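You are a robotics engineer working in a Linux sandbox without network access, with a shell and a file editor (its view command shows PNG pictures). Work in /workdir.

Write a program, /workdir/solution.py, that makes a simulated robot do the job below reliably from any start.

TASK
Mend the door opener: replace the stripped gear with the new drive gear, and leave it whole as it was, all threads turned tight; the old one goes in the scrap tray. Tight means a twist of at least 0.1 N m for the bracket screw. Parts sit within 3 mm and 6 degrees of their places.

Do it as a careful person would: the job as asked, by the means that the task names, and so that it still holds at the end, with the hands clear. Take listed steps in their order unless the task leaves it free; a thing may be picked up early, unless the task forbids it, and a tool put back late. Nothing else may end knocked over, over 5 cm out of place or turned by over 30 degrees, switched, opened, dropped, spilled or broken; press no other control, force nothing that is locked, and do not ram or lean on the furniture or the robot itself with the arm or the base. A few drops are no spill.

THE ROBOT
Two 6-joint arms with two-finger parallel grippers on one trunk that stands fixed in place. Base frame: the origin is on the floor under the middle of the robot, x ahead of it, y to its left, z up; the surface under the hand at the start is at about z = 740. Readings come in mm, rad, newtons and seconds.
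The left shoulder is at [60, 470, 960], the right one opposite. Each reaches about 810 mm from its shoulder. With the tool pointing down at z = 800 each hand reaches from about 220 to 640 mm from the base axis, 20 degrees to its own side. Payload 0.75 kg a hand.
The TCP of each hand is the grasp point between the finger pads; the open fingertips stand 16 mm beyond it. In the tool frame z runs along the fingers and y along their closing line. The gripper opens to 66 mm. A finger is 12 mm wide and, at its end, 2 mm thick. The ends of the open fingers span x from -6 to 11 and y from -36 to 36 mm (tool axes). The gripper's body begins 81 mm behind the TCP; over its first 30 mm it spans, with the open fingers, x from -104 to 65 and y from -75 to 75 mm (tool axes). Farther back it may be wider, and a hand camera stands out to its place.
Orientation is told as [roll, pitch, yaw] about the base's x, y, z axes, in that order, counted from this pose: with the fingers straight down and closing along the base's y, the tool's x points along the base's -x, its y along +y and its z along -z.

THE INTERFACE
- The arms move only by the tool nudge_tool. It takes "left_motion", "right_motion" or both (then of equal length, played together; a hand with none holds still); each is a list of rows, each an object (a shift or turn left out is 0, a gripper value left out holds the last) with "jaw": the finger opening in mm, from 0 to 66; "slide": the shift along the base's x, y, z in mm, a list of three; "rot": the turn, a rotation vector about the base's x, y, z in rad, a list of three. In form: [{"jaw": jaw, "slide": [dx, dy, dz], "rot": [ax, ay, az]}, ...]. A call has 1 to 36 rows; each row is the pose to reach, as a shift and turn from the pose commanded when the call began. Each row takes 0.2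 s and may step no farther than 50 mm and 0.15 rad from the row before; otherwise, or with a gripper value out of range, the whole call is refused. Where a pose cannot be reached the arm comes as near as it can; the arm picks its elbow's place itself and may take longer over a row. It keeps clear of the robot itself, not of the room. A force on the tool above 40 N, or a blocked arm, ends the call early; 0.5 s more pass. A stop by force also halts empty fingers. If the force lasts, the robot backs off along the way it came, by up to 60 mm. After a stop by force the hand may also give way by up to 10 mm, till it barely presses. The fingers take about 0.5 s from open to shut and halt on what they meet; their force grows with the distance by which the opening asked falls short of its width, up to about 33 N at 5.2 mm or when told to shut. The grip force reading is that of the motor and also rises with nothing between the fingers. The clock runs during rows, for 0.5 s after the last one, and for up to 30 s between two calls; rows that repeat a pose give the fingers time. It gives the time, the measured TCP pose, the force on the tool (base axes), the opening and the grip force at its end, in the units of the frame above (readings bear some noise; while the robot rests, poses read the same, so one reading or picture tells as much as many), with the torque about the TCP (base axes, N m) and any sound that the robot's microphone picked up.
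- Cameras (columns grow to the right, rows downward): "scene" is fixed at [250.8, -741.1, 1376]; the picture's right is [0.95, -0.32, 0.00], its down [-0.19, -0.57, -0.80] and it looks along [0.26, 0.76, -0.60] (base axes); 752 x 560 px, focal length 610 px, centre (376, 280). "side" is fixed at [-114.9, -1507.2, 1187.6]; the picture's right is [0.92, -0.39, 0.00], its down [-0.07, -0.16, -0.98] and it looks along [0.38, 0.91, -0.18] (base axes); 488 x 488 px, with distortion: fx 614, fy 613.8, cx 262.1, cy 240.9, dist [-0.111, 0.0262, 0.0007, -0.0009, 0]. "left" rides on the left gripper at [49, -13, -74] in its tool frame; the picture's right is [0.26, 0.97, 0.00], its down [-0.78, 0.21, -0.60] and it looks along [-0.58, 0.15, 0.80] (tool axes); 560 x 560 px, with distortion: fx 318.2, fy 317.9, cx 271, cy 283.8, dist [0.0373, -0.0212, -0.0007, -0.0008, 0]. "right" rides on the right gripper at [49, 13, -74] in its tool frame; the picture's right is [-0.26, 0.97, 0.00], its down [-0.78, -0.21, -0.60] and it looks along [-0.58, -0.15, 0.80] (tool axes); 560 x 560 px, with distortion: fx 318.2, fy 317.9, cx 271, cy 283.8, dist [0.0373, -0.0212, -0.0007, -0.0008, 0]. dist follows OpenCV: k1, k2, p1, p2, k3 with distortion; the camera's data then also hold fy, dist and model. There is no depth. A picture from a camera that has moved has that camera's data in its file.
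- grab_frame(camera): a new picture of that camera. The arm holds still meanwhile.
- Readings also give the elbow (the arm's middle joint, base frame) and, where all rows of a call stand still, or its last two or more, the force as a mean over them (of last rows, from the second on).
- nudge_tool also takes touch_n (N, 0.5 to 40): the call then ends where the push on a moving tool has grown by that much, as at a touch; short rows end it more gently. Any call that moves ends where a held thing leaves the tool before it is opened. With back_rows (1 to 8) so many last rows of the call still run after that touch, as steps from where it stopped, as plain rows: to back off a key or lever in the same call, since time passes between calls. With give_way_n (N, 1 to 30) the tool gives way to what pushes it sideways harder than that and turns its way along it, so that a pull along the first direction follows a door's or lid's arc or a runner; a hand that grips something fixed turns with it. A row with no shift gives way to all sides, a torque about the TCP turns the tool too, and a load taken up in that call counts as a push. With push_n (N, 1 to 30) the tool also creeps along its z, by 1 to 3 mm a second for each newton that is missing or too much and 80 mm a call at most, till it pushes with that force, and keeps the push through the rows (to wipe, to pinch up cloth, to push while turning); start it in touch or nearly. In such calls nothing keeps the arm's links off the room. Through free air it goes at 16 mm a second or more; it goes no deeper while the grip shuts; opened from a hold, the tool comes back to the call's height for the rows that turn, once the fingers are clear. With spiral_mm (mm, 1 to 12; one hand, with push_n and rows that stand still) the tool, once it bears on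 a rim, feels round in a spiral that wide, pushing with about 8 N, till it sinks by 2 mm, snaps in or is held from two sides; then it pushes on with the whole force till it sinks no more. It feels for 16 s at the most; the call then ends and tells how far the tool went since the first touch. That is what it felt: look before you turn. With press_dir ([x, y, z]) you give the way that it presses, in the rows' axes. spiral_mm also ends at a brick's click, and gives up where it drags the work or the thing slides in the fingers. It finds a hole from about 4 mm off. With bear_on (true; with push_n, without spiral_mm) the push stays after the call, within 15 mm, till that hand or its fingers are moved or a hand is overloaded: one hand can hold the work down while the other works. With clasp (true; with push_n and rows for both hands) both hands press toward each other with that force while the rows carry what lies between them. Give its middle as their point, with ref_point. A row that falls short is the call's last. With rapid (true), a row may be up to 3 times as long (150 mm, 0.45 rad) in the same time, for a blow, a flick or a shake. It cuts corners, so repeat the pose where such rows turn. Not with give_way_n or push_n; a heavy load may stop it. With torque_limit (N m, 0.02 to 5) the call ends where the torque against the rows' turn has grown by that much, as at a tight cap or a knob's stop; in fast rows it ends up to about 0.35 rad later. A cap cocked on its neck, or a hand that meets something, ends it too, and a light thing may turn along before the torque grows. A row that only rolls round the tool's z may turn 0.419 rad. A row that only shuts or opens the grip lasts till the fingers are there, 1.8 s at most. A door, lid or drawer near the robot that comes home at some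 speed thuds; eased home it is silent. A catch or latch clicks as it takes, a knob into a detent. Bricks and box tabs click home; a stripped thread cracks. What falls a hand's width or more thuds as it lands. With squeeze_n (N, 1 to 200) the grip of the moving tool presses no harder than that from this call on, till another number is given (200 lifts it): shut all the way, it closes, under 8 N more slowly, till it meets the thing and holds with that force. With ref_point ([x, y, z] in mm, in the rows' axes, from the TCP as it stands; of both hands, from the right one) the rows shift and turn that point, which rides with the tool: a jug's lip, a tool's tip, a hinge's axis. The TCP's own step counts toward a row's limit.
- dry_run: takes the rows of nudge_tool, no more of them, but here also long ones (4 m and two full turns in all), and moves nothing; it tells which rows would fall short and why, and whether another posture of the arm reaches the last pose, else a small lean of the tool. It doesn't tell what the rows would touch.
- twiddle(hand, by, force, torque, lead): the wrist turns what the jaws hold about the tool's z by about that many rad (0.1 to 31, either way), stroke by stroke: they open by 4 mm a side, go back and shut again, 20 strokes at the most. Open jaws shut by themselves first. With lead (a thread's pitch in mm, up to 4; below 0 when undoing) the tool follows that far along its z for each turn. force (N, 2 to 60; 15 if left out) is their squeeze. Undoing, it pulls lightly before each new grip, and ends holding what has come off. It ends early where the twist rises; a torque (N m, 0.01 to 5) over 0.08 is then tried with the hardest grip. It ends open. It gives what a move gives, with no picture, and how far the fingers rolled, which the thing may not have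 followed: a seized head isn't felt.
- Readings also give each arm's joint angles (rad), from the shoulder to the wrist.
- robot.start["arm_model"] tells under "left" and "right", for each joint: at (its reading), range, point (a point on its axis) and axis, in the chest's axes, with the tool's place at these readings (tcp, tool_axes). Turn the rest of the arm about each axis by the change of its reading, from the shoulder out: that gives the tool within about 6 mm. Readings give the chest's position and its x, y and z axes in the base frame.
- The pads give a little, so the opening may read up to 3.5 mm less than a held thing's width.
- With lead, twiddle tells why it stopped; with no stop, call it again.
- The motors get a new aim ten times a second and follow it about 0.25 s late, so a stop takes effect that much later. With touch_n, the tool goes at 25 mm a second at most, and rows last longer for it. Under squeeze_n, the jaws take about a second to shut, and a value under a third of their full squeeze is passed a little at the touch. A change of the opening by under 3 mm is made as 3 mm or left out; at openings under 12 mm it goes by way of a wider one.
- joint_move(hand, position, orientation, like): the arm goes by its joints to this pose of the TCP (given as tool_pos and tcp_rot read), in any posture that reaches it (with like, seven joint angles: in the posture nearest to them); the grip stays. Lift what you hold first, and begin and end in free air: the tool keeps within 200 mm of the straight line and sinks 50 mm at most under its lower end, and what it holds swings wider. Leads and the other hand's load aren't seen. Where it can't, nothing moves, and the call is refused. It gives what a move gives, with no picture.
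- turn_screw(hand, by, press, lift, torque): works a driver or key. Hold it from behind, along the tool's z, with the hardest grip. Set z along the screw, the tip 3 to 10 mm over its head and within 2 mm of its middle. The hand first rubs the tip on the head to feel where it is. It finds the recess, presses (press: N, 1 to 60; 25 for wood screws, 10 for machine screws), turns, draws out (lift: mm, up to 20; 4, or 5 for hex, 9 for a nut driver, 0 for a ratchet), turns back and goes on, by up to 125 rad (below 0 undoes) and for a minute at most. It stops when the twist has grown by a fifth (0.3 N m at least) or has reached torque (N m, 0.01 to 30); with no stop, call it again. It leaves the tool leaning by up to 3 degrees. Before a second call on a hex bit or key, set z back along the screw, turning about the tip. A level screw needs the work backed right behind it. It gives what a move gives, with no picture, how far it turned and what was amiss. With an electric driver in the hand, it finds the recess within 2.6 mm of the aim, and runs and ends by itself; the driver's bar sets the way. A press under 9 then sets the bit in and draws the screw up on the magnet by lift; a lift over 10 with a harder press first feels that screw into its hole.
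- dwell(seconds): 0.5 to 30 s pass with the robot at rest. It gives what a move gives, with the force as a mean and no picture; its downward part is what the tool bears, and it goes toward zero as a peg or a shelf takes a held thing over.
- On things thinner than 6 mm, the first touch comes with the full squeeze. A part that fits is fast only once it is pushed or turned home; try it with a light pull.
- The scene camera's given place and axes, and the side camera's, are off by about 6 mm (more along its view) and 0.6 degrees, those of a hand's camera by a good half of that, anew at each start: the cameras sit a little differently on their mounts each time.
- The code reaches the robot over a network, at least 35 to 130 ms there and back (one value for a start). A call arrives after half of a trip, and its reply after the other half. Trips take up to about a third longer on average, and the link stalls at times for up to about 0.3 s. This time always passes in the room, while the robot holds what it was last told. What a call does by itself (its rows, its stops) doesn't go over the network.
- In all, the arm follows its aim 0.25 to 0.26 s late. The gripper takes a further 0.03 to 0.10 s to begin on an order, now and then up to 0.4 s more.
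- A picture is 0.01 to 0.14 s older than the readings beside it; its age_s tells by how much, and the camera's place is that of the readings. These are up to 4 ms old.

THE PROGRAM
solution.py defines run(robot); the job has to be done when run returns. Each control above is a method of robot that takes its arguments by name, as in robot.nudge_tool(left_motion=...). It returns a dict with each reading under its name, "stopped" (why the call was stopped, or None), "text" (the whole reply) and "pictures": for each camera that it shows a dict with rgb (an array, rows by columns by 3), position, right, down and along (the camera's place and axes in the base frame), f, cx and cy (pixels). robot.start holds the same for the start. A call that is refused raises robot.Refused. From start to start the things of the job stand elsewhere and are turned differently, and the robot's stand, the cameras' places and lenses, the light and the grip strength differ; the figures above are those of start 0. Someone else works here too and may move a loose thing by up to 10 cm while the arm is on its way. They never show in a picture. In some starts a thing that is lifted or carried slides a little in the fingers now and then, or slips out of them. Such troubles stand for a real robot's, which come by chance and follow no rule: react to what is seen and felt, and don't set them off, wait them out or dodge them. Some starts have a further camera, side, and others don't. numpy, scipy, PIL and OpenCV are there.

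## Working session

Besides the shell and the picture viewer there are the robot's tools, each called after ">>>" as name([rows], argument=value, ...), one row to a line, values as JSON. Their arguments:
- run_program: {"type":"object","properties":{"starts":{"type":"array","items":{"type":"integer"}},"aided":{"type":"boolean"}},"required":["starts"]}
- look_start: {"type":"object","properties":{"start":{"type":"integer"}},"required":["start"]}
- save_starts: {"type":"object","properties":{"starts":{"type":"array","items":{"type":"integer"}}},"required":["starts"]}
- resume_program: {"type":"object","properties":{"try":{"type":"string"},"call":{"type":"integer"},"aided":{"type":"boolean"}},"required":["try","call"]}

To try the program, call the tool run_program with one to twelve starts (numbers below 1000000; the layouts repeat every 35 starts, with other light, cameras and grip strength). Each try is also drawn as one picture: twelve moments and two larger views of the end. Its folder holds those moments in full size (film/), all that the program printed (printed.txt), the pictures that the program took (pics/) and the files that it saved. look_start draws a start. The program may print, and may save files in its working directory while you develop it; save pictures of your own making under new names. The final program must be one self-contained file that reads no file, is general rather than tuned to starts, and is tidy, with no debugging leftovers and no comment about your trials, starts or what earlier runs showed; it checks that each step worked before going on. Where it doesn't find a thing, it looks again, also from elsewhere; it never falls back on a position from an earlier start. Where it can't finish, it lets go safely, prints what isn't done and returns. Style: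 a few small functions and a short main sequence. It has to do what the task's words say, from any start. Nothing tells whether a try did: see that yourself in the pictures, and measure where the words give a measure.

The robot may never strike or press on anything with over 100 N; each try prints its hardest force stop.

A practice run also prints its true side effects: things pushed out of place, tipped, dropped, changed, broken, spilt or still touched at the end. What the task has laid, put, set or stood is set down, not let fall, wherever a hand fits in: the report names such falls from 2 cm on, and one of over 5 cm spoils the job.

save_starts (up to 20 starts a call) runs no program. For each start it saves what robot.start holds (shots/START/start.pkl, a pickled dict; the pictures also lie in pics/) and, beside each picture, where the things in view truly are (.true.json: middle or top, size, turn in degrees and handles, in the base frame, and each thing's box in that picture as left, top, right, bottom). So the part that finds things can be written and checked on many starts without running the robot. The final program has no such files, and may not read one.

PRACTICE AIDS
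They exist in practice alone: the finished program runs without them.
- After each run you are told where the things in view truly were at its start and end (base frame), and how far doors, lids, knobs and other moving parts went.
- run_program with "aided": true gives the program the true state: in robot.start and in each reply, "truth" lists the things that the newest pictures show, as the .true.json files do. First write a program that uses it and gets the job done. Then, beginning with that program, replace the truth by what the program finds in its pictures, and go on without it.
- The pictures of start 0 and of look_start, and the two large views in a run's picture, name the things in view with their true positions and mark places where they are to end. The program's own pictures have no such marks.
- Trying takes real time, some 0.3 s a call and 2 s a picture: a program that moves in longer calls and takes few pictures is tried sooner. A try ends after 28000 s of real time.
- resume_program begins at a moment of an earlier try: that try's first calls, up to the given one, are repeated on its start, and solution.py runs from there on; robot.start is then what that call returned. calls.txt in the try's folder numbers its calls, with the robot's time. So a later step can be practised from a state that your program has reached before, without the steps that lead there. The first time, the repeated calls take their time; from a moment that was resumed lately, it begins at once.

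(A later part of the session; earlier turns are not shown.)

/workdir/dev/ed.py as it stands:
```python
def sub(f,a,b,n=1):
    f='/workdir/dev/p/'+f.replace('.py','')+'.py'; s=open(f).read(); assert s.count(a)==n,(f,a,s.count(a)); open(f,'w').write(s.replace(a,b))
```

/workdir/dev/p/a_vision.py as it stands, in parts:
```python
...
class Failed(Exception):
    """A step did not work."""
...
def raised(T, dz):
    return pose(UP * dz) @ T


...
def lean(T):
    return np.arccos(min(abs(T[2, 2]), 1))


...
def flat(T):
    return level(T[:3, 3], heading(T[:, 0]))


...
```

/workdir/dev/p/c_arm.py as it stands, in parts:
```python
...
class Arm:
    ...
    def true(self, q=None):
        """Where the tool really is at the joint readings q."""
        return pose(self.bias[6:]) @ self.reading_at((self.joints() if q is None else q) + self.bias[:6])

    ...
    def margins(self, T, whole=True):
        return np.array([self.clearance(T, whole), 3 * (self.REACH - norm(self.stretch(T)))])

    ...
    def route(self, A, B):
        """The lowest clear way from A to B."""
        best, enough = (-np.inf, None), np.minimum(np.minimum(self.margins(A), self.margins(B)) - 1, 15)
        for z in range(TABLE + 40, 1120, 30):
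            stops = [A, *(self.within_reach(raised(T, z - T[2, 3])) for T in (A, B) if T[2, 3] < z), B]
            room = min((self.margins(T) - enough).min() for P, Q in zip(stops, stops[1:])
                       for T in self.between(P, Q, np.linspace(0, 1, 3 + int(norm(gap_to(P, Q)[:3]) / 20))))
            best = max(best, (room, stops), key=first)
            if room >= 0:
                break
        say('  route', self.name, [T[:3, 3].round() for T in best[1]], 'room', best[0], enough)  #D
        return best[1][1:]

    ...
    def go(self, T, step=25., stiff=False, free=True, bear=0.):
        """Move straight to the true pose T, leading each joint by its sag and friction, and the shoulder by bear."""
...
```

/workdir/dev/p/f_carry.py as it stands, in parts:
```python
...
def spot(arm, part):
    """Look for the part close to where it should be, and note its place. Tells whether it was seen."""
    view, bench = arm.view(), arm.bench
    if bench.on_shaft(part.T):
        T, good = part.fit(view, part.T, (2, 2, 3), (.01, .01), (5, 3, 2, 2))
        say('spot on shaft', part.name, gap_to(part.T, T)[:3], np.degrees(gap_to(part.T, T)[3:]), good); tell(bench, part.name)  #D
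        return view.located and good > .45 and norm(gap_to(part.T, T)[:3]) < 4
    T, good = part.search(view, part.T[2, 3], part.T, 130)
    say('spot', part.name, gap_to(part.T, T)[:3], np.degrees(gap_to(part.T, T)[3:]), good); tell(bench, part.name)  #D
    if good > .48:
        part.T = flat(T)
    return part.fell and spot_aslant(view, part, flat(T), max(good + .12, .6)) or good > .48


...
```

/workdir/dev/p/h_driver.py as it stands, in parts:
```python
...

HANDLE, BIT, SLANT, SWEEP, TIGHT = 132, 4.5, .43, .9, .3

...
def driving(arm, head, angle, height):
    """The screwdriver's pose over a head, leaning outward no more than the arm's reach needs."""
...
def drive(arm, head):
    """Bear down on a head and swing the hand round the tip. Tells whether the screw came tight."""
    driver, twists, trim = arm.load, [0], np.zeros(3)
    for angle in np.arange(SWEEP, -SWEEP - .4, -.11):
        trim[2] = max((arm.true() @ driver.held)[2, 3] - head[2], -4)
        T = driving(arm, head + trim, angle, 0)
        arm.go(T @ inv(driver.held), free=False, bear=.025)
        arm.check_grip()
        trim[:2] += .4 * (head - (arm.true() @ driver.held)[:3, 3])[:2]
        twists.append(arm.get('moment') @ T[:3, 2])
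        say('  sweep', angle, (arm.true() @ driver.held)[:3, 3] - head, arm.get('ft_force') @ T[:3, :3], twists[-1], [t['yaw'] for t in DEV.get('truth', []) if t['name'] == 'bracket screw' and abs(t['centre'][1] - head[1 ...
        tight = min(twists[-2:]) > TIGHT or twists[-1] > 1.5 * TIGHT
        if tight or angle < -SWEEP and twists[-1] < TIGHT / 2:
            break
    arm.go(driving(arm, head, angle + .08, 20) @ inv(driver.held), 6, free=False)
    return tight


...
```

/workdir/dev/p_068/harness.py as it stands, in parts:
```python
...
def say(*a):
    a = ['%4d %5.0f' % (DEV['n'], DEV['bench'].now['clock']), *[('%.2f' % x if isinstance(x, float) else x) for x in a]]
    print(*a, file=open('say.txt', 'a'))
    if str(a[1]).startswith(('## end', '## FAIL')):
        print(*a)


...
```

>>> resume_program(try="077_start137", call=107, aided=true)

```text
start 137: the program ran to its end; ended at 159 s after 1 calls; force stops 0; side effects: opn driver is still touched; picture: runs/078_start137/film.png
truly, at the start (base frame, mm): new drive gear middle [612.0, 176.0, 755.0], turned 76.0 degrees; bearing bracket middle [450.0, 60.0, 818.0], turned -90.0 degrees; chain sprocket middle [450.0, 60.0, 833.0], turned -90.0 degrees; bracket screw middle [450.0, 118.0, 811.0], turned -90.0 degrees; bracket screw middle [450.0, 2.0, 811.0], turned -90.0 degrees; shaft cap middle [450.0, 60.0, 851.0], turned -90.0 degrees; stripped gear middle [450.0, 60.0, 789.0], turned -90.0 degrees; scrap tray inside top [674.0, -151.0, 744.0], turned -35.0 degrees; cross screwdriver middle [349.0, -235.0, 848.0], turned -121.0 degrees; screw block middle [360.0, -173.0, 775.0], turned -103.0 degrees; scrap tray middle [674.0, -151.0, 754.0], turned -125.0 degrees
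truly, at the end (base frame, mm): new drive gear middle [612.0, 176.0, 755.0], turned 76.0 degrees; bearing bracket middle [450.0, 60.0, 818.0], turned -90.0 degrees; chain sprocket middle [450.0, 60.0, 833.0], turned -90.0 degrees; bracket screw middle [450.0, 118.0, 811.0], turned -126.0 degrees; bracket screw middle [450.0, 2.0, 811.0], turned -122.0 degrees; shaft cap middle [450.0, 60.0, 851.0], turned -90.0 degrees; stripped gear middle [450.0, 60.0, 789.0], turned -90.0 degrees; scrap tray inside top [674.0, -151.0, 744.0], turned -35.0 degrees; cross screwdriver middle [436.0, 100.0, 935.0], turned 64.0 degrees; screw block middle [361.0, -173.0, 775.0], turned -103.0 degrees; scrap tray middle [674.0, -151.0, 754.0], turned -125.0 degrees; leaflet middle [828.0, 179.0, 873.0], turned -83.0 degrees
 107   156 ## end 17 cpu 0.38
```

```bash
cat /workdir/runs/078_start137/say.txt
```

```text
 107   156 ## end 17 cpu 0.38
 108   159 out 0.08 20 [-3.4   0.46 17.01] [ -6.6 -11.9  -2.4] [ 0.11 -0.11  0.02]
 108   159    * bracket screw [450.0, 118.0, 811.0] -126.00 0
 108   159    * bracket screw [450.0, 2.0, 811.0] -122.00 0
 108   159    * cross screwdriver [436.0, 100.0, 935.0] 64.00 95
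```

```bash
cd /workdir/dev; python3 - <<'E'
from ed import sub
sub('h_driver.py','''    arm.go(driving(arm, head, angle + .08, 20) @ inv(driver.held), 6, free=False)
    return tight
''','''    for height in range(20, 70, 10):
        arm.go(raised(driving(arm, head, angle + .08, 0), height) @ inv(driver.held), 6, free=False)
        say('  out', (arm.true() @ driver.held)[:3, 3] - head)  #D
        if (arm.true() @ driver.held)[2, 3] > head[2] + 10:
            return tight
    raise Failed('the screwdriver is caught in a screw')
''')
sub('h_driver.py',"bear=.025)","bear=.025 + .04 * max(twists[-1], 0))")
sub('h_driver.py',"132, 4.5, .43, .9, .3","132, 4.5, .43, .9, .27")
sub('h_driver.py',"twists[-1] > 1.5 * TIGHT","twists[-1] > 1.6 * TIGHT")
sub('c_arm.py','''        """The lowest clear way from A to B."""
        best, enough = (-np.inf, None), np.minimum(np.minimum(self.margins(A), self.margins(B)) - 1, 15)
''','''        """The lowest clear way from A to B. It may be as tight as an end is, but only close to that end."""
        def enough(T):
            return np.min([(15, 15), *(room + (.25 * norm((T - P)[:2, 3]), 0) - 1 for P, room in ends)], 0)

        best, ends = (-np.inf, None), [(T, self.margins(T)) for T in (A, B)]
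''')
sub('c_arm.py',"(self.margins(T) - enough).min()","(self.margins(T) - enough(T)).min()")
sub('c_arm.py',"'room', best[0], enough)","'room', best[0], [r for _, r in ends])")
E
awk '/## 8/,0' /workdir/runs/072_start154/say.txt | grep -v "land \|route\|locate" | cut -c1-200 | head -70
```

```text
 420   689 ## 8 put the bracket back
 420   689 choose bracket left cost 2.35 tilt 0.00 [307. -15. 758.] 0.00 48 [443.  68. 812.] -0.77 30
 426   697 spot bracket [ 0.54 -0.42 -0.93] [-0.03  0.03 -0.04] 0.96
 426   697    * bearing bracket [316.0, -26.0, 763.0] -63.00 0
 426   697    * bracket screw [290.0, 26.0, 756.0] -53.00 0
 426   697    * bracket screw [343.0, -78.0, 756.0] -60.00 0
 432   704 pinched bracket [ 1.4  -0.63  1.63] 39.7 [ 0.5 -1.2  0.5]
 433   706    ease [ -1.55   2.96 -27.58] [ 1.2 -1.6 -7.3]
 434   708    ease [ -2.2    4.22 -23.08] [ 1.  -2.5 -6.9]
 435   710    ease [ -1.09   3.3  -17.35] [ 2.2 -4.3 -6.6]
 436   712    ease [-0.72  2.76 -9.08] [  7.  -13.4  -5.9]
 437   714    ease [-1.14  3.24 -4.77] [ 3.2 -6.3 -5.6]
 438   716    ease [-1.21  2.56 -4.45] [ 5.1 -9.8 -5.8]
 439   719 STOPPED stopped in row 6 (left hand): the held thing left the tool; the commanded pose is now the measured one [306.36 -13.37 892.07] 0.0
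 440   720 MISSED the left arm was stopped on its way
 445   726 spot bracket [13.57 14.7  -2.35] [  0.01   0.04 -10.26] 0.37
 445   726    * bearing bracket [339.0, -8.0, 755.0] -73.00 27
 445   726    * bracket screw [320.0, 46.0, 749.0] -81.00 35
 445   726    * bracket screw [375.0, -52.0, 747.0] 98.00 99
 445   726 aslant bracket [328.52   0.66 748.13] 26.45 0.95
 448   730 choose bracket left cost 221.07 tilt 8.02 [329.   1. 748.] -0.40 -17 [443.  68. 812.] -0.80 29
 452   736 spot bracket [1.56 0.81 1.82] [-0.12 -0.02  0.05] 0.93
 452   736    * bearing bracket [339.0, -8.0, 755.0] -73.00 27
 452   736    * bracket screw [320.0, 46.0, 749.0] -81.00 35
 452   736    * bracket screw [375.0, -52.0, 747.0] 98.00 99
 452   736 aslant bracket [330.01   1.8  750.18] 26.65 0.93
 452   736 MISSED the bracket has moved
 455   742 choose bracket left cost 79.19 tilt 0.00 [330.   1. 750.] -0.23 22 [443.  68. 812.] -0.77 30
 459   748 spot bracket [  7.26 -15.33 -18.15] [-0.07  0.19  0.12] 0.42
 459   748    * bearing bracket [339.0, -8.0, 755.0] -73.00 27
 459   748    * bracket screw [320.0, 46.0, 749.0] -81.00 35
 459   748    * bracket screw [375.0, -52.0, 747.0] 98.00 99
 459   748 aslant bracket [335.88 -14.72 740.16] 25.54 0.60
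 459   748 MISSED the bracket has moved
 462   753 choose bracket left cost 228.50 tilt 20.05 [336. -15. 740.] -0.35 -17 [443.  68. 812.] -0.87 25
 466   759 spot bracket [-2.25 14.14 14.31] [-0.28 -0.08 -1.52] 0.91
 466   759    * bearing bracket [339.0, -8.0, 755.0] -73.00 27
 466   759    * bracket screw [320.0, 46.0, 749.0] -81.00 35
 466   759    * bracket screw [375.0, -52.0, 747.0] 98.00 99
 466   759 aslant bracket [333.32   0.83 755.88] 26.22 0.93
 466   759 MISSED the bracket has moved
 469   764 choose bracket left cost 115.32 tilt 0.00 [334.  -1. 754.] -0.21 20 [443.  68. 812.] -0.77 30
 473   770 spot bracket [-0.79 -6.29 -6.58] [-0.17  0.04 -1.33] 0.38
 473   770    * bearing bracket [339.0, -8.0, 755.0] -73.00 27
 473   770    * bracket screw [320.0, 46.0, 749.0] -81.00 35
 473   770    * bracket screw [375.0, -52.0, 747.0] 98.00 99
 473   770 aslant bracket [328.62  -0.08 749.42] 26.64 0.93
 473   770 MISSED the bracket has moved
 476   775 choose bracket left cost 220.07 tilt 8.02 [329.  -0. 749.] -0.41 -17 [443.  68. 812.] -0.80 29
 480   781 spot bracket [1.92 1.88 0.68] [-0.03  0.06  0.03] 0.92
 480   781    * bearing bracket [339.0, -8.0, 755.0] -73.00 27
 480   781    * bracket screw [320.0, 46.0, 749.0] -81.00 35
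 480   781    * bracket screw [375.0, -52.0, 747.0] 98.00 99
 480   781 aslant bracket [330.5    2.01 750.29] 26.93 0.92
 480   781 MISSED the bracket has moved
 483   787 choose bracket left cost 80.36 tilt 0.00 [331.   2. 750.] -0.23 21 [443.  68. 812.] -0.77 30
 487   792 spot bracket [  7.33 -15.58 -18.65] [-0.11  0.21  0.14] 0.42
 487   792    * bearing bracket [339.0, -8.0, 755.0] -73.00 27
 487   792    * bracket screw [320.0, 46.0, 749.0] -81.00 35
 487   792    * bracket screw [375.0, -52.0, 747.0] 98.00 99
 487   792 aslant bracket [336.43 -14.82 739.53] 25.42 0.61
 487   792 MISSED the bracket has moved
 487   792 Traceback (most recent call last):
  File "solution.py", line 1375, in attempt
    return action(bench, *arguments)
  File "solution.py", line 1361, in refit
    lay_on(bench, part, bench.opener, part.seat)
    ~~~~~~^^^^^^^^^^^^^^^^^^^^^^^^^^^^^^^^^^^^^^
  File "solution.py", line 1347, in lay_on
    move(bench, part, raised(base.T, height), base)
```

```bash
cd /workdir/dev; cat > g28.py <<'E'
import sys,glob,re
seen=set()
for d in sorted(glob.glob('/workdir/runs/0[4-9]*_*')+glob.glob('/workdir/runs/1*_*')):
    try: L=open(d+'/say.txt').read().splitlines()
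    except: continue
    if len(sys.argv)>1 and int(d.split('/')[-1][:3])<int(sys.argv[1]): continue
    step=None; pin=None
    for i,l in enumerate(L):
        w=l.split()
        if len(w)<4: continue
        if w[2]=='##': step=w[3]
        if w[2]=='pinched': pin=w
        if 'DROPPED' in l: break
        if w[2]=='STOPPED' and 'left the tool' in l and step not in('3','4','9','10'):
            st=[x for x in L[i:i+25] if '*' in x][:3]
            print(d.split('/')[-1],'step',step,pin and pin[3],'dt',pin and int(w[1])-int(pin[1]),l[l.index('['):],'|',L[-1].split('##')[-1][:14],'|',' '.join(' '.join(x.split()[3:]) for x in st)[:150])
E
python3 g28.py; ls /workdir/runs | cut -c1-3 | uniq -c | awk '$1>5' | tr '\n' ' '
```

```text
050_start10 step 11 bracket dt 228 [393.9   68.31 831.37] 0.0 |  FAILED in 14 | bracket screw [400.0, 68.0, 811.0] -120.00 0 bracket screw [400.0, -48.0, 811.0] -156.00 0 bracket screw [400.0, 68.0, 811.0] -120.00 0
050_start11 step 11 bracket dt 218 [466.77 -44.8  832.29] 0.0 |  FAILED in 16 | bracket screw [450.0, -32.0, 811.0] -144.00 0 bracket screw [450.0, -148.0, 811.0] -102.00 0 bracket screw [450.0, -32.0, 811.0] -144.00 0
050_start15 step 11 bracket dt 221 [406.07 121.1  832.68] 0.0 |  FAILED in 14 | bracket screw [400.0, 118.0, 811.0] -115.00 0 bracket screw [400.0, 2.0, 811.0] -141.00 0 bracket screw [400.0, 118.0, 811.0] -115.00 0
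050_start3 step 11 bracket dt 230 [448.98 114.43 831.75] 0.0 |  FAILED in 14 | bracket screw [450.0, 118.0, 811.0] -117.00 0 bracket screw [450.0, 2.0, 811.0] -139.00 0 bracket screw [450.0, 118.0, 811.0] -117.00 0
052_start3 step 2 sprocket dt 4 [441.61  52.93 901.05] 0.0 |  FAILED in 2 | chain sprocket [448.0, 63.0, 854.0] -94.00 28
052_start7 step 5 bracket dt 4 [460.9  -38.61 888.02] 0.0 |  FAILED in 5 | bearing bracket [450.0, -40.0, 831.0] -90.00 7 bracket screw [450.0, 18.0, 817.0] 174.00 0 bracket screw [450.0, -98.0, 831.0] -75.00 7
053_start3 step 2 sprocket dt 5 [443.44  53.9  872.99] 0.0 |  FAILED in 4 | chain sprocket [450.0, 60.0, 833.0] -83.00 0 chain sprocket [450.0, 60.0, 833.0] -83.00 0 chain sprocket [329.0, 169.0, 778.0] -86.00 0
053_start7 step 14 sprocket dt 9 [404.39 -25.34 905.8 ] 0.0 |  end 17 cpu 58 | chain sprocket [397.0, -27.0, 767.0] -95.00 0 chain sprocket [397.0, -27.0, 767.0] -95.00 0
054_start3 step end None dt None [432.53   4.15 832.3 ] 0.0 |  292   572 EXP | 
054_start3 step end None dt None [449.08 -10.06 834.04] 0.0 |  292   572 EXP | 
054_start3 step end None dt None [433.32   4.31 832.17] 0.0 |  292   572 EXP | 
056_start3 step end None dt None [431.72   2.53 832.17] 0.0 |  326   663 EXP | 
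056_start3 step end None dt None [435.31   6.17 832.25] 0.0 |  326   663 EXP | 
057_start16 step 2 sprocket dt 14 [328.92  88.72 903.69] 0.0 |  FAILED in 2 | chain sprocket [25.0, 124.0, 148.0] -46.00 0
057_start4 step 14 sprocket dt 2 [396.77 456.2  779.8 ] 0.0 |  end 17 cpu 41 | chain sprocket [398.0, 456.0, 748.0] -43.00 0 chain sprocket [398.0, 456.0, 748.0] -43.00 0 chain sprocket [351.0, 59.0, 879.0] -93.00 1
059_start28 step 5 bracket dt 17 [457.84 -49.51 897.26] 0.0 |  FAILED in 9 | bearing bracket [289.0, -64.0, 746.0] -18.00 180 bracket screw [75.0, -76.0, 144.0] 117.00 78 bracket screw [312.0, -198.0, 749.0] -97.00 180
059_start31 step 2 sprocket dt 17 [271.81 161.41 796.15] 0.0 |  end 17 cpu 34 | chain sprocket [277.0, 165.0, 748.0] -91.00 0 chain sprocket [277.0, 165.0, 748.0] -91.00 0
062_start20 step end None dt None [460.87   8.81 841.7 ] 0.0 | 1650  2761 ST  | 
062_start20 step end None dt None [462.54  10.9  838.14] 0.0 | 1650  2761 ST  | 
062_start20 step end None dt None [448.62  15.79 832.01] 0.0 | 1650  2761 ST  | 
063_start20 step end None dt None [464.1   15.16 846.96] 0.0 |  716  1295 ST  | bracket screw [450.0, 18.0, 812.0] 33.00 0 bracket screw [450.0, -98.0, 811.0] -85.00 0 bracket screw [450.0, 18.0, 812.0] 33.00 0
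067_start11 step 2 sprocket dt 10 [463.3  -97.01 894.73] 0.0 |  FAILED in 2 | chain sprocket [444.0, -138.0, 827.0] 83.00 167
068_start111 step 5 bracket dt 5 [384.43   9.08 842.84] 11.9 |  end 17 cpu 40 | bearing bracket [400.0, 10.0, 818.0] -89.00 0 bracket screw [400.0, 68.0, 817.0] -59.00 0 bracket screw [400.0, -48.0, 817.0] -79.00 0
068_start111 step 14 sprocket dt 4 [369.02 283.77 794.13] 0.0 |  end 17 cpu 40 | chain sprocket [385.0, 288.0, 748.0] -67.00 0 chain sprocket [385.0, 288.0, 748.0] -67.00 0
070_start109 step 2 shaft dt 4 [349.41  55.1  882.37] 0.0 |  end 14 cpu 34 | shaft cap [350.0, 60.0, 851.0] -89.00 0 shaft cap [350.0, 60.0, 851.0] -89.00 0 shaft cap [350.0, 60.0, 875.0] -91.00 1
070_start137 step 8 sprocket dt 258 [442.95   0.8  836.55] 0.0 |  FAILED in 9 | bracket screw [450.0, 118.0, 817.0] -79.00 0 bracket screw [450.0, 2.0, 812.0] 141.00 0 bracket screw [450.0, 118.0, 817.0] -79.00 0
071_start109 step 5 shaft dt 3 [349.52  55.5  881.72] 0.0 |  end 6 cpu 20. | shaft cap [350.0, 60.0, 851.0] -89.00 0 shaft cap [350.0, 60.0, 851.0] -89.00 0 shaft cap [350.0, 60.0, 851.0] -88.00 0
071_start109 step 5 shaft dt 4 [348.68  56.01 881.22] 0.0 |  end 6 cpu 20. | shaft cap [350.0, 60.0, 851.0] -88.00 0 shaft cap [350.0, 60.0, 851.0] -88.00 0 shaft cap [350.0, 60.0, 851.0] -90.00 0
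071_start109 step 5 shaft dt 6 [349.94  54.99 885.12] 0.0 |  end 6 cpu 20. | shaft cap [350.0, 60.0, 851.0] -90.00 0 shaft cap [350.0, 60.0, 851.0] -90.00 0 shaft cap [350.0, 60.0, 851.0] -92.00 0
071_start109 step 5 shaft dt 5 [350.03  54.35 886.44] 0.0 |  end 6 cpu 20. | shaft cap [350.0, 60.0, 851.0] -92.00 0 shaft cap [350.0, 60.0, 851.0] -92.00 0 shaft cap [350.0, 60.0, 851.0] -89.00 0
071_start109 step 5 shaft dt 3 [349.26  55.73 881.55] 0.0 |  end 6 cpu 20. | shaft cap [350.0, 60.0, 851.0] -89.00 0 shaft cap [350.0, 60.0, 851.0] -89.00 0 shaft cap [351.0, 60.0, 870.0] -91.00 11
071_start128 step 2 shaft dt 6 [336.5  -23.91 887.25] 0.0 |  end 6 cpu 16. | shaft cap [350.0, -40.0, 851.0] -86.00 0 shaft cap [350.0, -40.0, 851.0] -86.00 0 shaft cap [349.0, -41.0, 878.0] -86.00 0
072_start107 step 8 bracket dt 15 [318.06  -2.64 864.13] 0.0 |  end 17 cpu 36 | bearing bracket [305.0, -14.0, 763.0] -62.00 8 bracket screw [279.0, 36.0, 749.0] -32.00 21 bracket screw [333.0, -65.0, 764.0] -75.00 8
072_start148 step 5 bracket dt 8 [463.45  58.42 863.94] 11.6 |  end 17 cpu 37 | bearing bracket [450.0, 60.0, 818.0] -89.00 0 bracket screw [447.0, 119.0, 817.0] -42.00 32 bracket screw [450.0, 2.0, 817.0] -87.00 0
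072_start154 step 8 bracket dt 15 [306.36 -13.37 892.07] 0.0 |  FAILED in 8 | bearing bracket [339.0, -8.0, 755.0] -73.00 27 bracket screw [320.0, 46.0, 749.0] -81.00 35 bracket screw [375.0, -52.0, 747.0] 98.00 99
      8 050       6 052       6 053      12 057      12 059       6 064      12 065      10 067      12 068      12 072       6 077 
```

```bash
cd /workdir/dev; python3 - <<'E'
from ed import sub
sub('f_carry.py','''        part.T = flat(T)
    return part.fell''','''        part.T = flat(T) if lean(T) < .12 else T
    return part.fell''')
E
python3 mp.py; cp -r p p_078
```

```text
(no output)
```

>>> run_program(starts=[350,351,352,353,354,355,356,357,358,359,360,361], aided=true)

```text
start 350: the program ran to its end; ended at 1445 s after 917 calls; force stops 0; side effects: none; picture: runs/079_start350/film.png
truly, at the start (base frame, mm): new drive gear middle [483.0, 324.0, 755.0], turned -6.0 degrees; bearing bracket middle [450.0, -40.0, 818.0], turned -90.0 degrees; chain sprocket middle [450.0, -40.0, 833.0], turned -90.0 degrees; bracket screw middle [450.0, 18.0, 811.0], turned -90.0 degrees; bracket screw middle [450.0, -98.0, 811.0], turned -90.0 degrees; shaft cap middle [450.0, -40.0, 851.0], turned -90.0 degrees; stripped gear middle [450.0, -40.0, 789.0], turned -90.0 degrees; scrap tray inside top [547.0, -323.0, 744.0], turned 4.0 degrees; cross screwdriver middle [424.0, -339.0, 848.0], turned -96.0 degrees; screw block middle [408.0, -278.0, 775.0], turned -78.0 degrees; scrap tray middle [547.0, -323.0, 754.0], turned -86.0 degrees
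truly, at the end (base frame, mm): new drive gear middle [450.0, -40.0, 789.0], turned -38.0 degrees; bearing bracket middle [450.0, -40.0, 818.0], turned -91.0 degrees; chain sprocket middle [450.0, -40.0, 833.0], turned -96.0 degrees; bracket screw middle [450.0, 18.0, 811.0], turned -118.0 degrees; bracket screw middle [450.0, -98.0, 811.0], turned -109.0 degrees; shaft cap middle [450.0, -40.0, 851.0], turned -95.0 degrees; stripped gear middle [549.0, -315.0, 759.0], turned -142.0 degrees; scrap tray inside top [547.0, -323.0, 744.0], turned 4.0 degrees; cross screwdriver middle [424.0, -339.0, 848.0], turned -91.0 degrees; screw block middle [408.0, -278.0, 775.0], turned -78.0 degrees; scrap tray middle [547.0, -323.0, 754.0], turned -86.0 degrees
 917  1445 ## end 17 cpu 37.51

start 351: the program ran to its end; ended at 1435 s after 909 calls; force stops 0; side effects: none; picture: runs/079_start351/film.png
truly, at the start (base frame, mm): new drive gear middle [377.0, 179.0, 755.0], turned -69.0 degrees; bearing bracket middle [450.0, -90.0, 818.0], turned -90.0 degrees; chain sprocket middle [450.0, -90.0, 833.0], turned -90.0 degrees; bracket screw middle [450.0, -32.0, 811.0], turned -90.0 degrees; bracket screw middle [450.0, -148.0, 811.0], turned -90.0 degrees; shaft cap middle [450.0, -90.0, 851.0], turned -90.0 degrees; stripped gear middle [450.0, -90.0, 789.0], turned -90.0 degrees; scrap tray inside top [601.0, -303.0, 744.0], turned 0.0 degrees; cross screwdriver middle [458.0, -364.0, 848.0], turned -91.0 degrees; screw block middle [437.0, -304.0, 775.0], turned -73.0 degrees
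truly, at the end (base frame, mm): new drive gear middle [450.0, -90.0, 789.0], turned -111.0 degrees; bearing bracket middle [450.0, -91.0, 818.0], turned -91.0 degrees; chain sprocket middle [450.0, -90.0, 833.0], turned -92.0 degrees; bracket screw middle [450.0, -32.0, 811.0], turned -66.0 degrees; bracket screw middle [450.0, -148.0, 811.0], turned -68.0 degrees; shaft cap middle [450.0, -90.0, 851.0], turned -91.0 degrees; stripped gear middle [604.0, -303.0, 759.0], turned -76.0 degrees; scrap tray inside top [601.0, -303.0, 744.0], turned 0.0 degrees; cross screwdriver middle [452.0, -366.0, 848.0], turned -25.0 degrees; screw block middle [437.0, -304.0, 775.0], turned -73.0 degrees
 909  1435 ## end 17 cpu 41.63

start 352: the program ran to its end; ended at 1578 s after 958 calls; force stops 2, the hardest at 40 N; side effects: none; picture: runs/079_start352/film.png
truly, at the start (base frame, mm): new drive gear middle [603.0, 124.0, 755.0], turned 151.0 degrees; bearing bracket middle [450.0, 60.0, 818.0], turned -90.0 degrees; chain sprocket middle [450.0, 60.0, 833.0], turned -90.0 degrees; bracket screw middle [450.0, 118.0, 811.0], turned -90.0 degrees; bracket screw middle [450.0, 2.0, 811.0], turned -90.0 degrees; shaft cap middle [450.0, 60.0, 851.0], turned -90.0 degrees; stripped gear middle [450.0, 60.0, 789.0], turned -90.0 degrees; scrap tray inside top [627.0, -147.0, 744.0], turned 11.0 degrees; cross screwdriver middle [332.0, -287.0, 848.0], turned -124.0 degrees; screw block middle [346.0, -225.0, 775.0], turned -106.0 degrees; scrap tray middle [627.0, -147.0, 754.0], turned -79.0 degrees
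truly, at the end (base frame, mm): new drive gear middle [450.0, 60.0, 789.0], turned 91.0 degrees; bearing bracket middle [450.0, 61.0, 818.0], turned -91.0 degrees; chain sprocket middle [450.0, 60.0, 833.0], turned -83.0 degrees; bracket screw middle [450.0, 118.0, 811.0], turned -136.0 degrees; bracket screw middle [450.0, 2.0, 811.0], turned -104.0 degrees; shaft cap middle [450.0, 60.0, 851.0], turned -85.0 degrees; stripped gear middle [631.0, -147.0, 759.0], turned -115.0 degrees; scrap tray inside top [627.0, -147.0, 744.0], turned 11.0 degrees; cross screwdriver middle [326.0, -288.0, 848.0], turned -48.0 degrees; screw block middle [346.0, -225.0, 775.0], turned -106.0 degrees
 958  1578 ## end 17 cpu 36.58

start 353: the program ran to its end; ended at 1419 s after 876 calls; force stops 2, the hardest at 49 N; side effects: none; picture: runs/079_start353/film.png
truly, at the start (base frame, mm): new drive gear middle [480.0, 429.0, 755.0], turned -46.0 degrees; bearing bracket middle [450.0, 60.0, 818.0], turned -90.0 degrees; chain sprocket middle [450.0, 60.0, 833.0], turned -90.0 degrees; bracket screw middle [450.0, 118.0, 811.0], turned -90.0 degrees; bracket screw middle [450.0, 2.0, 811.0], turned -90.0 degrees; shaft cap middle [450.0, 60.0, 851.0], turned -90.0 degrees; stripped gear middle [450.0, 60.0, 789.0], turned -90.0 degrees; scrap tray inside top [545.0, -194.0, 744.0], turned 16.0 degrees; cross screwdriver middle [352.0, -187.0, 848.0], turned -95.0 degrees; screw block middle [334.0, -126.0, 775.0], turned -77.0 degrees; scrap tray middle [545.0, -194.0, 754.0], turned -74.0 degrees
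truly, at the end (base frame, mm): new drive gear middle [450.0, 60.0, 789.0], turned -130.0 degrees; bearing bracket middle [450.0, 61.0, 818.0], turned -91.0 degrees; chain sprocket middle [450.0, 60.0, 833.0], turned -84.0 degrees; bracket screw middle [450.0, 118.0, 811.0], turned -104.0 degrees; bracket screw middle [450.0, 2.0, 811.0], turned -121.0 degrees; shaft cap middle [450.0, 60.0, 851.0], turned -84.0 degrees; stripped gear middle [550.0, -193.0, 759.0], turned -111.0 degrees; scrap tray inside top [545.0, -194.0, 744.0], turned 16.0 degrees; cross screwdriver middle [347.0, -190.0, 848.0], turned -17.0 degrees; screw block middle [335.0, -126.0, 775.0], turned -76.0 degrees; scrap tray middle [545.0, -194.0, 754.0], turned -74.0 degrees
 876  1419 ## end 17 cpu 34.65

start 354: the program ran to its end; ended at 1497 s after 906 calls; force stops 2, the hardest at 40 N; side effects: none; picture: runs/079_start354/film.png
truly, at the start (base frame, mm): new drive gear middle [366.0, 326.0, 755.0], turned 27.0 degrees; bearing bracket middle [350.0, 60.0, 818.0], turned -90.0 degrees; chain sprocket middle [350.0, 60.0, 833.0], turned -90.0 degrees; bracket screw middle [350.0, 118.0, 811.0], turned -90.0 degrees; bracket screw middle [350.0, 2.0, 811.0], turned -90.0 degrees; shaft cap middle [350.0, 60.0, 851.0], turned -90.0 degrees; stripped gear middle [350.0, 60.0, 789.0], turned -90.0 degrees; scrap tray inside top [466.0, -116.0, 744.0], turned 13.0 degrees; cross screwdriver middle [315.0, -286.0, 848.0], turned -118.0 degrees; screw block middle [323.0, -224.0, 775.0], turned -100.0 degrees; scrap tray middle [466.0, -116.0, 754.0], turned -77.0 degrees
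truly, at the end (base frame, mm): new drive gear middle [350.0, 60.0, 789.0], turned -1.0 degrees; bearing bracket middle [350.0, 61.0, 818.0], turned -89.0 degrees; chain sprocket middle [350.0, 60.0, 833.0], turned -91.0 degrees; bracket screw middle [350.0, 118.0, 811.0], turned -86.0 degrees; bracket screw middle [350.0, 2.0, 811.0], turned -116.0 degrees; shaft cap middle [350.0, 60.0, 851.0], turned -55.0 degrees; stripped gear middle [467.0, -112.0, 759.0], turned -130.0 degrees; scrap tray inside top [467.0, -116.0, 744.0], turned 13.0 degrees; cross screwdriver middle [314.0, -283.0, 848.0], turned -91.0 degrees; screw block middle [325.0, -223.0, 775.0], turned -100.0 degrees
 906  1497 ## end 17 cpu 42.27

start 355: the program ran to its end; ended at 1397 s after 885 calls; force stops 1, the hardest at 40 N; side effects: none; picture: runs/079_start355/film.png
truly, at the start (base frame, mm): new drive gear middle [399.0, 272.0, 755.0], turned -113.0 degrees; bearing bracket middle [400.0, -40.0, 818.0], turned -90.0 degrees; chain sprocket middle [400.0, -40.0, 833.0], turned -90.0 degrees; bracket screw middle [400.0, 18.0, 811.0], turned -90.0 degrees; bracket screw middle [400.0, -98.0, 811.0], turned -90.0 degrees; shaft cap middle [400.0, -40.0, 851.0], turned -90.0 degrees; stripped gear middle [400.0, -40.0, 789.0], turned -90.0 degrees; scrap tray inside top [538.0, -281.0, 744.0], turned -7.0 degrees; cross screwdriver middle [424.0, -335.0, 848.0], turned -105.0 degrees; screw block middle [418.0, -272.0, 775.0], turned -87.0 degrees; scrap tray middle [538.0, -281.0, 754.0], turned -97.0 degrees
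truly, at the end (base frame, mm): new drive gear middle [400.0, -40.0, 789.0], turned -139.0 degrees; bearing bracket middle [400.0, -39.0, 818.0], turned -91.0 degrees; chain sprocket middle [400.0, -40.0, 833.0], turned -91.0 degrees; bracket screw middle [400.0, 18.0, 811.0], turned 115.0 degrees; shaft cap middle [400.0, -40.0, 851.0], turned -91.0 degrees; stripped gear middle [547.0, -292.0, 759.0], turned -162.0 degrees; scrap tray inside top [538.0, -281.0, 744.0], turned -7.0 degrees; cross screwdriver middle [418.0, -337.0, 848.0], turned -36.0 degrees; screw block middle [418.0, -272.0, 775.0], turned -87.0 degrees; scrap tray middle [538.0, -281.0, 754.0], turned -97.0 degrees
 885  1397 ## end 17 cpu 36.32

start 356: the program ran to its end; ended at 1425 s after 856 calls; force stops 0; side effects: none; picture: runs/079_start356/film.png
truly, at the start (base frame, mm): new drive gear middle [635.0, 357.0, 755.0], turned 88.0 degrees; bearing bracket middle [400.0, 10.0, 818.0], turned -90.0 degrees; chain sprocket middle [400.0, 10.0, 833.0], turned -90.0 degrees; bracket screw middle [400.0, 68.0, 811.0], turned -90.0 degrees; bracket screw middle [400.0, -48.0, 811.0], turned -90.0 degrees; shaft cap middle [400.0, 10.0, 851.0], turned -90.0 degrees; stripped gear middle [400.0, 10.0, 789.0], turned -90.0 degrees; scrap tray inside top [520.0, -204.0, 744.0], turned 21.0 degrees; cross screwdriver middle [294.0, -321.0, 848.0], turned -114.0 degrees; screw block middle [299.0, -258.0, 775.0], turned -96.0 degrees; scrap tray middle [520.0, -204.0, 754.0], turned -69.0 degrees; leaflet middle [719.0, -56.0, 873.0], turned -87.0 degrees
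truly, at the end (base frame, mm): new drive gear middle [400.0, 10.0, 789.0], turned 8.0 degrees; bearing bracket middle [399.0, 10.0, 818.0], turned -91.0 degrees; chain sprocket middle [400.0, 10.0, 833.0], turned -19.0 degrees; bracket screw middle [400.0, 68.0, 811.0], turned -135.0 degrees; bracket screw middle [400.0, -48.0, 811.0], turned -97.0 degrees; shaft cap middle [400.0, 10.0, 851.0], turned -90.0 degrees; stripped gear middle [518.0, -199.0, 759.0], turned -135.0 degrees; scrap tray inside top [520.0, -203.0, 744.0], turned 20.0 degrees; cross screwdriver middle [295.0, -324.0, 848.0], turned -133.0 degrees; screw block middle [299.0, -258.0, 775.0], turned -96.0 degrees; scrap tray middle [520.0, -203.0, 754.0], turned -70.0 degrees
 856  1425 ## end 17 cpu 40.25

start 357: the program ran to its end; ended at 1556 s after 980 calls; force stops 0; side effects: none; picture: runs/079_start357/film.png
truly, at the start (base frame, mm): new drive gear middle [641.0, 381.0, 755.0], turned -109.0 degrees; bearing bracket middle [450.0, -40.0, 818.0], turned -90.0 degrees; chain sprocket middle [450.0, -40.0, 833.0], turned -90.0 degrees; bracket screw middle [450.0, -98.0, 811.0], turned -90.0 degrees; shaft cap middle [450.0, -40.0, 851.0], turned -90.0 degrees; stripped gear middle [450.0, -40.0, 789.0], turned -90.0 degrees; scrap tray inside top [575.0, -323.0, 744.0], turned -16.0 degrees; cross screwdriver middle [345.0, -405.0, 848.0], turned -97.0 degrees; screw block middle [330.0, -343.0, 775.0], turned -79.0 degrees; scrap tray middle [575.0, -323.0, 754.0], turned -106.0 degrees; leaflet middle [692.0, 30.0, 873.0], turned -89.0 degrees
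truly, at the end (base frame, mm): new drive gear middle [450.0, -40.0, 789.0], turned -154.0 degrees; bearing bracket middle [450.0, -40.0, 818.0], turned -91.0 degrees; chain sprocket middle [450.0, -40.0, 833.0], turned -94.0 degrees; bracket screw middle [450.0, 18.0, 811.0], turned -121.0 degrees; bracket screw middle [450.0, -98.0, 811.0], turned -88.0 degrees; shaft cap middle [450.0, -40.0, 851.0], turned -95.0 degrees; stripped gear middle [584.0, -324.0, 759.0], turned -162.0 degrees; scrap tray inside top [575.0, -323.0, 744.0], turned -16.0 degrees; cross screwdriver middle [343.0, -410.0, 848.0], turned -20.0 degrees; screw block middle [331.0, -343.0, 775.0], turned -79.0 degrees; scrap tray middle [575.0, -323.0, 754.0], turned -106.0 degrees
 980  1556 ## end 17 cpu 37.48

start 358: the program ran to its end; ended at 1415 s after 877 calls; force stops 0; side effects: none; picture: runs/079_start358/film.png
truly, at the start (base frame, mm): new drive gear middle [526.0, 341.0, 755.0], turned 95.0 degrees; bearing bracket middle [450.0, 60.0, 818.0], turned -90.0 degrees; chain sprocket middle [450.0, 60.0, 833.0], turned -90.0 degrees; bracket screw middle [450.0, 118.0, 811.0], turned -90.0 degrees; bracket screw middle [450.0, 2.0, 811.0], turned -90.0 degrees; shaft cap middle [450.0, 60.0, 851.0], turned -90.0 degrees; stripped gear middle [450.0, 60.0, 789.0], turned -90.0 degrees; scrap tray inside top [589.0, -158.0, 744.0], turned -20.0 degrees; cross screwdriver middle [340.0, -227.0, 848.0], turned -121.0 degrees; screw block middle [351.0, -165.0, 775.0], turned -103.0 degrees; scrap tray middle [589.0, -158.0, 754.0], turned -110.0 degrees
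truly, at the end (base frame, mm): new drive gear middle [450.0, 60.0, 789.0], turned 47.0 degrees; bearing bracket middle [450.0, 60.0, 818.0], turned -89.0 degrees; chain sprocket middle [450.0, 60.0, 833.0], turned -83.0 degrees; bracket screw middle [450.0, 118.0, 811.0], turned -92.0 degrees; bracket screw middle [450.0, 2.0, 811.0], turned -102.0 degrees; shaft cap middle [450.0, 60.0, 851.0], turned -85.0 degrees; stripped gear middle [591.0, -150.0, 759.0], turned -114.0 degrees; scrap tray inside top [589.0, -158.0, 744.0], turned -20.0 degrees; cross screwdriver middle [338.0, -227.0, 848.0], turned -99.0 degrees; screw block middle [351.0, -165.0, 775.0], turned -103.0 degrees
 877  1414 ## end 17 cpu 34.24

start 359: the program ran to its end; ended at 454 s after 326 calls; force stops 0; side effects: none; picture: runs/079_start359/film.png
truly, at the start (base frame, mm): new drive gear middle [350.0, 224.0, 755.0], turned -66.0 degrees; bearing bracket middle [400.0, -40.0, 818.0], turned -90.0 degrees; chain sprocket middle [400.0, -40.0, 833.0], turned -90.0 degrees; bracket screw middle [400.0, 18.0, 811.0], turned -90.0 degrees; bracket screw middle [400.0, -98.0, 811.0], turned -90.0 degrees; shaft cap middle [400.0, -40.0, 851.0], turned -90.0 degrees; stripped gear middle [400.0, -40.0, 789.0], turned -90.0 degrees; scrap tray inside top [476.0, -228.0, 744.0], turned -8.0 degrees; cross screwdriver middle [318.0, -344.0, 848.0], turned -108.0 degrees; screw block middle [315.0, -280.0, 775.0], turned -90.0 degrees; scrap tray middle [476.0, -228.0, 754.0], turned -98.0 degrees; leaflet middle [705.0, -40.0, 873.0], turned -92.0 degrees
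truly, at the end (base frame, mm): new drive gear middle [350.0, 224.0, 755.0], turned -66.0 degrees; bearing bracket middle [400.0, -40.0, 818.0], turned -90.0 degrees; chain sprocket middle [265.0, 73.0, 748.0], turned -74.0 degrees; bracket screw middle [432.0, -78.0, 763.0], turned 157.0 degrees; bracket screw middle [400.0, -98.0, 811.0], turned -90.0 degrees; shaft cap middle [288.0, -46.0, 748.0], turned -81.0 degrees; stripped gear middle [400.0, -40.0, 789.0], turned -90.0 degrees; scrap tray inside top [476.0, -228.0, 744.0], turned -8.0 degrees; cross screwdriver middle [318.0, -344.0, 848.0], turned -108.0 degrees; scrap tray middle [476.0, -228.0, 754.0], turned -98.0 degrees; leaflet middle [705.0, -40.0, 873.0], turned -92.0 degrees; screw block middle [315.0, -280.0, 775.0], turned -90.0 degrees
<run_path>.Failed: a screw is not in its hole
 326   454 ## FAILED in 3

start 360: the program ran to its end; ended at 1451 s after 910 calls; force stops 3, the hardest at 40 N; side effects: none; picture: runs/079_start360/film.png
truly, at the start (base frame, mm): new drive gear middle [523.0, 304.0, 755.0], turned 75.0 degrees; bearing bracket middle [400.0, 10.0, 818.0], turned -90.0 degrees; chain sprocket middle [400.0, 10.0, 833.0], turned -90.0 degrees; bracket screw middle [400.0, 68.0, 811.0], turned -90.0 degrees; bracket screw middle [400.0, -48.0, 811.0], turned -90.0 degrees; shaft cap middle [400.0, 10.0, 851.0], turned -90.0 degrees; stripped gear middle [400.0, 10.0, 789.0], turned -90.0 degrees; scrap tray inside top [634.0, -214.0, 744.0], turned -9.0 degrees; cross screwdriver middle [335.0, -335.0, 848.0], turned -112.0 degrees; screw block middle [337.0, -271.0, 775.0], turned -94.0 degrees
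truly, at the end (base frame, mm): new drive gear middle [400.0, 9.0, 789.0], turned 2.0 degrees; bearing bracket middle [400.0, 10.0, 818.0], turned -89.0 degrees; chain sprocket middle [400.0, 10.0, 833.0], turned -90.0 degrees; bracket screw middle [400.0, 68.0, 811.0], turned -102.0 degrees; shaft cap middle [400.0, 10.0, 851.0], turned -90.0 degrees; stripped gear middle [638.0, -215.0, 759.0], turned -121.0 degrees; scrap tray inside top [634.0, -214.0, 744.0], turned -9.0 degrees; cross screwdriver middle [336.0, -334.0, 848.0], turned -112.0 degrees; screw block middle [337.0, -272.0, 775.0], turned -94.0 degrees
 910  1451 ## end 17 cpu 43.13

start 361: the program ran to its end; ended at 1541 s after 948 calls; force stops 1, the hardest at 40 N; side effects: none; picture: runs/079_start361/film.png
truly, at the start (base frame, mm): new drive gear middle [670.0, 300.0, 755.0], turned -31.0 degrees; bearing bracket middle [450.0, -90.0, 818.0], turned -90.0 degrees; chain sprocket middle [450.0, -90.0, 833.0], turned -90.0 degrees; bracket screw middle [450.0, -32.0, 811.0], turned -90.0 degrees; bracket screw middle [450.0, -148.0, 811.0], turned -90.0 degrees; shaft cap middle [450.0, -90.0, 851.0], turned -90.0 degrees; stripped gear middle [450.0, -90.0, 789.0], turned -90.0 degrees; scrap tray inside top [519.0, -331.0, 744.0], turned -7.0 degrees; cross screwdriver middle [352.0, -446.0, 848.0], turned -130.0 degrees; screw block middle [373.0, -386.0, 775.0], turned -112.0 degrees; scrap tray middle [519.0, -331.0, 754.0], turned -97.0 degrees
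truly, at the end (base frame, mm): new drive gear middle [450.0, -90.0, 789.0], turned -70.0 degrees; bearing bracket middle [450.0, -90.0, 818.0], turned -90.0 degrees; chain sprocket middle [450.0, -90.0, 833.0], turned -98.0 degrees; bracket screw middle [450.0, -148.0, 811.0], turned -150.0 degrees; shaft cap middle [450.0, -90.0, 851.0], turned -95.0 degrees; stripped gear middle [520.0, -328.0, 759.0], turned -158.0 degrees; scrap tray inside top [519.0, -331.0, 744.0], turned -7.0 degrees; cross screwdriver middle [349.0, -442.0, 848.0], turned -81.0 degrees; screw block middle [374.0, -386.0, 775.0], turned -112.0 degrees; scrap tray middle [519.0, -331.0, 754.0], turned -97.0 degrees
 948  1541 ## end 17 cpu 38.51
```

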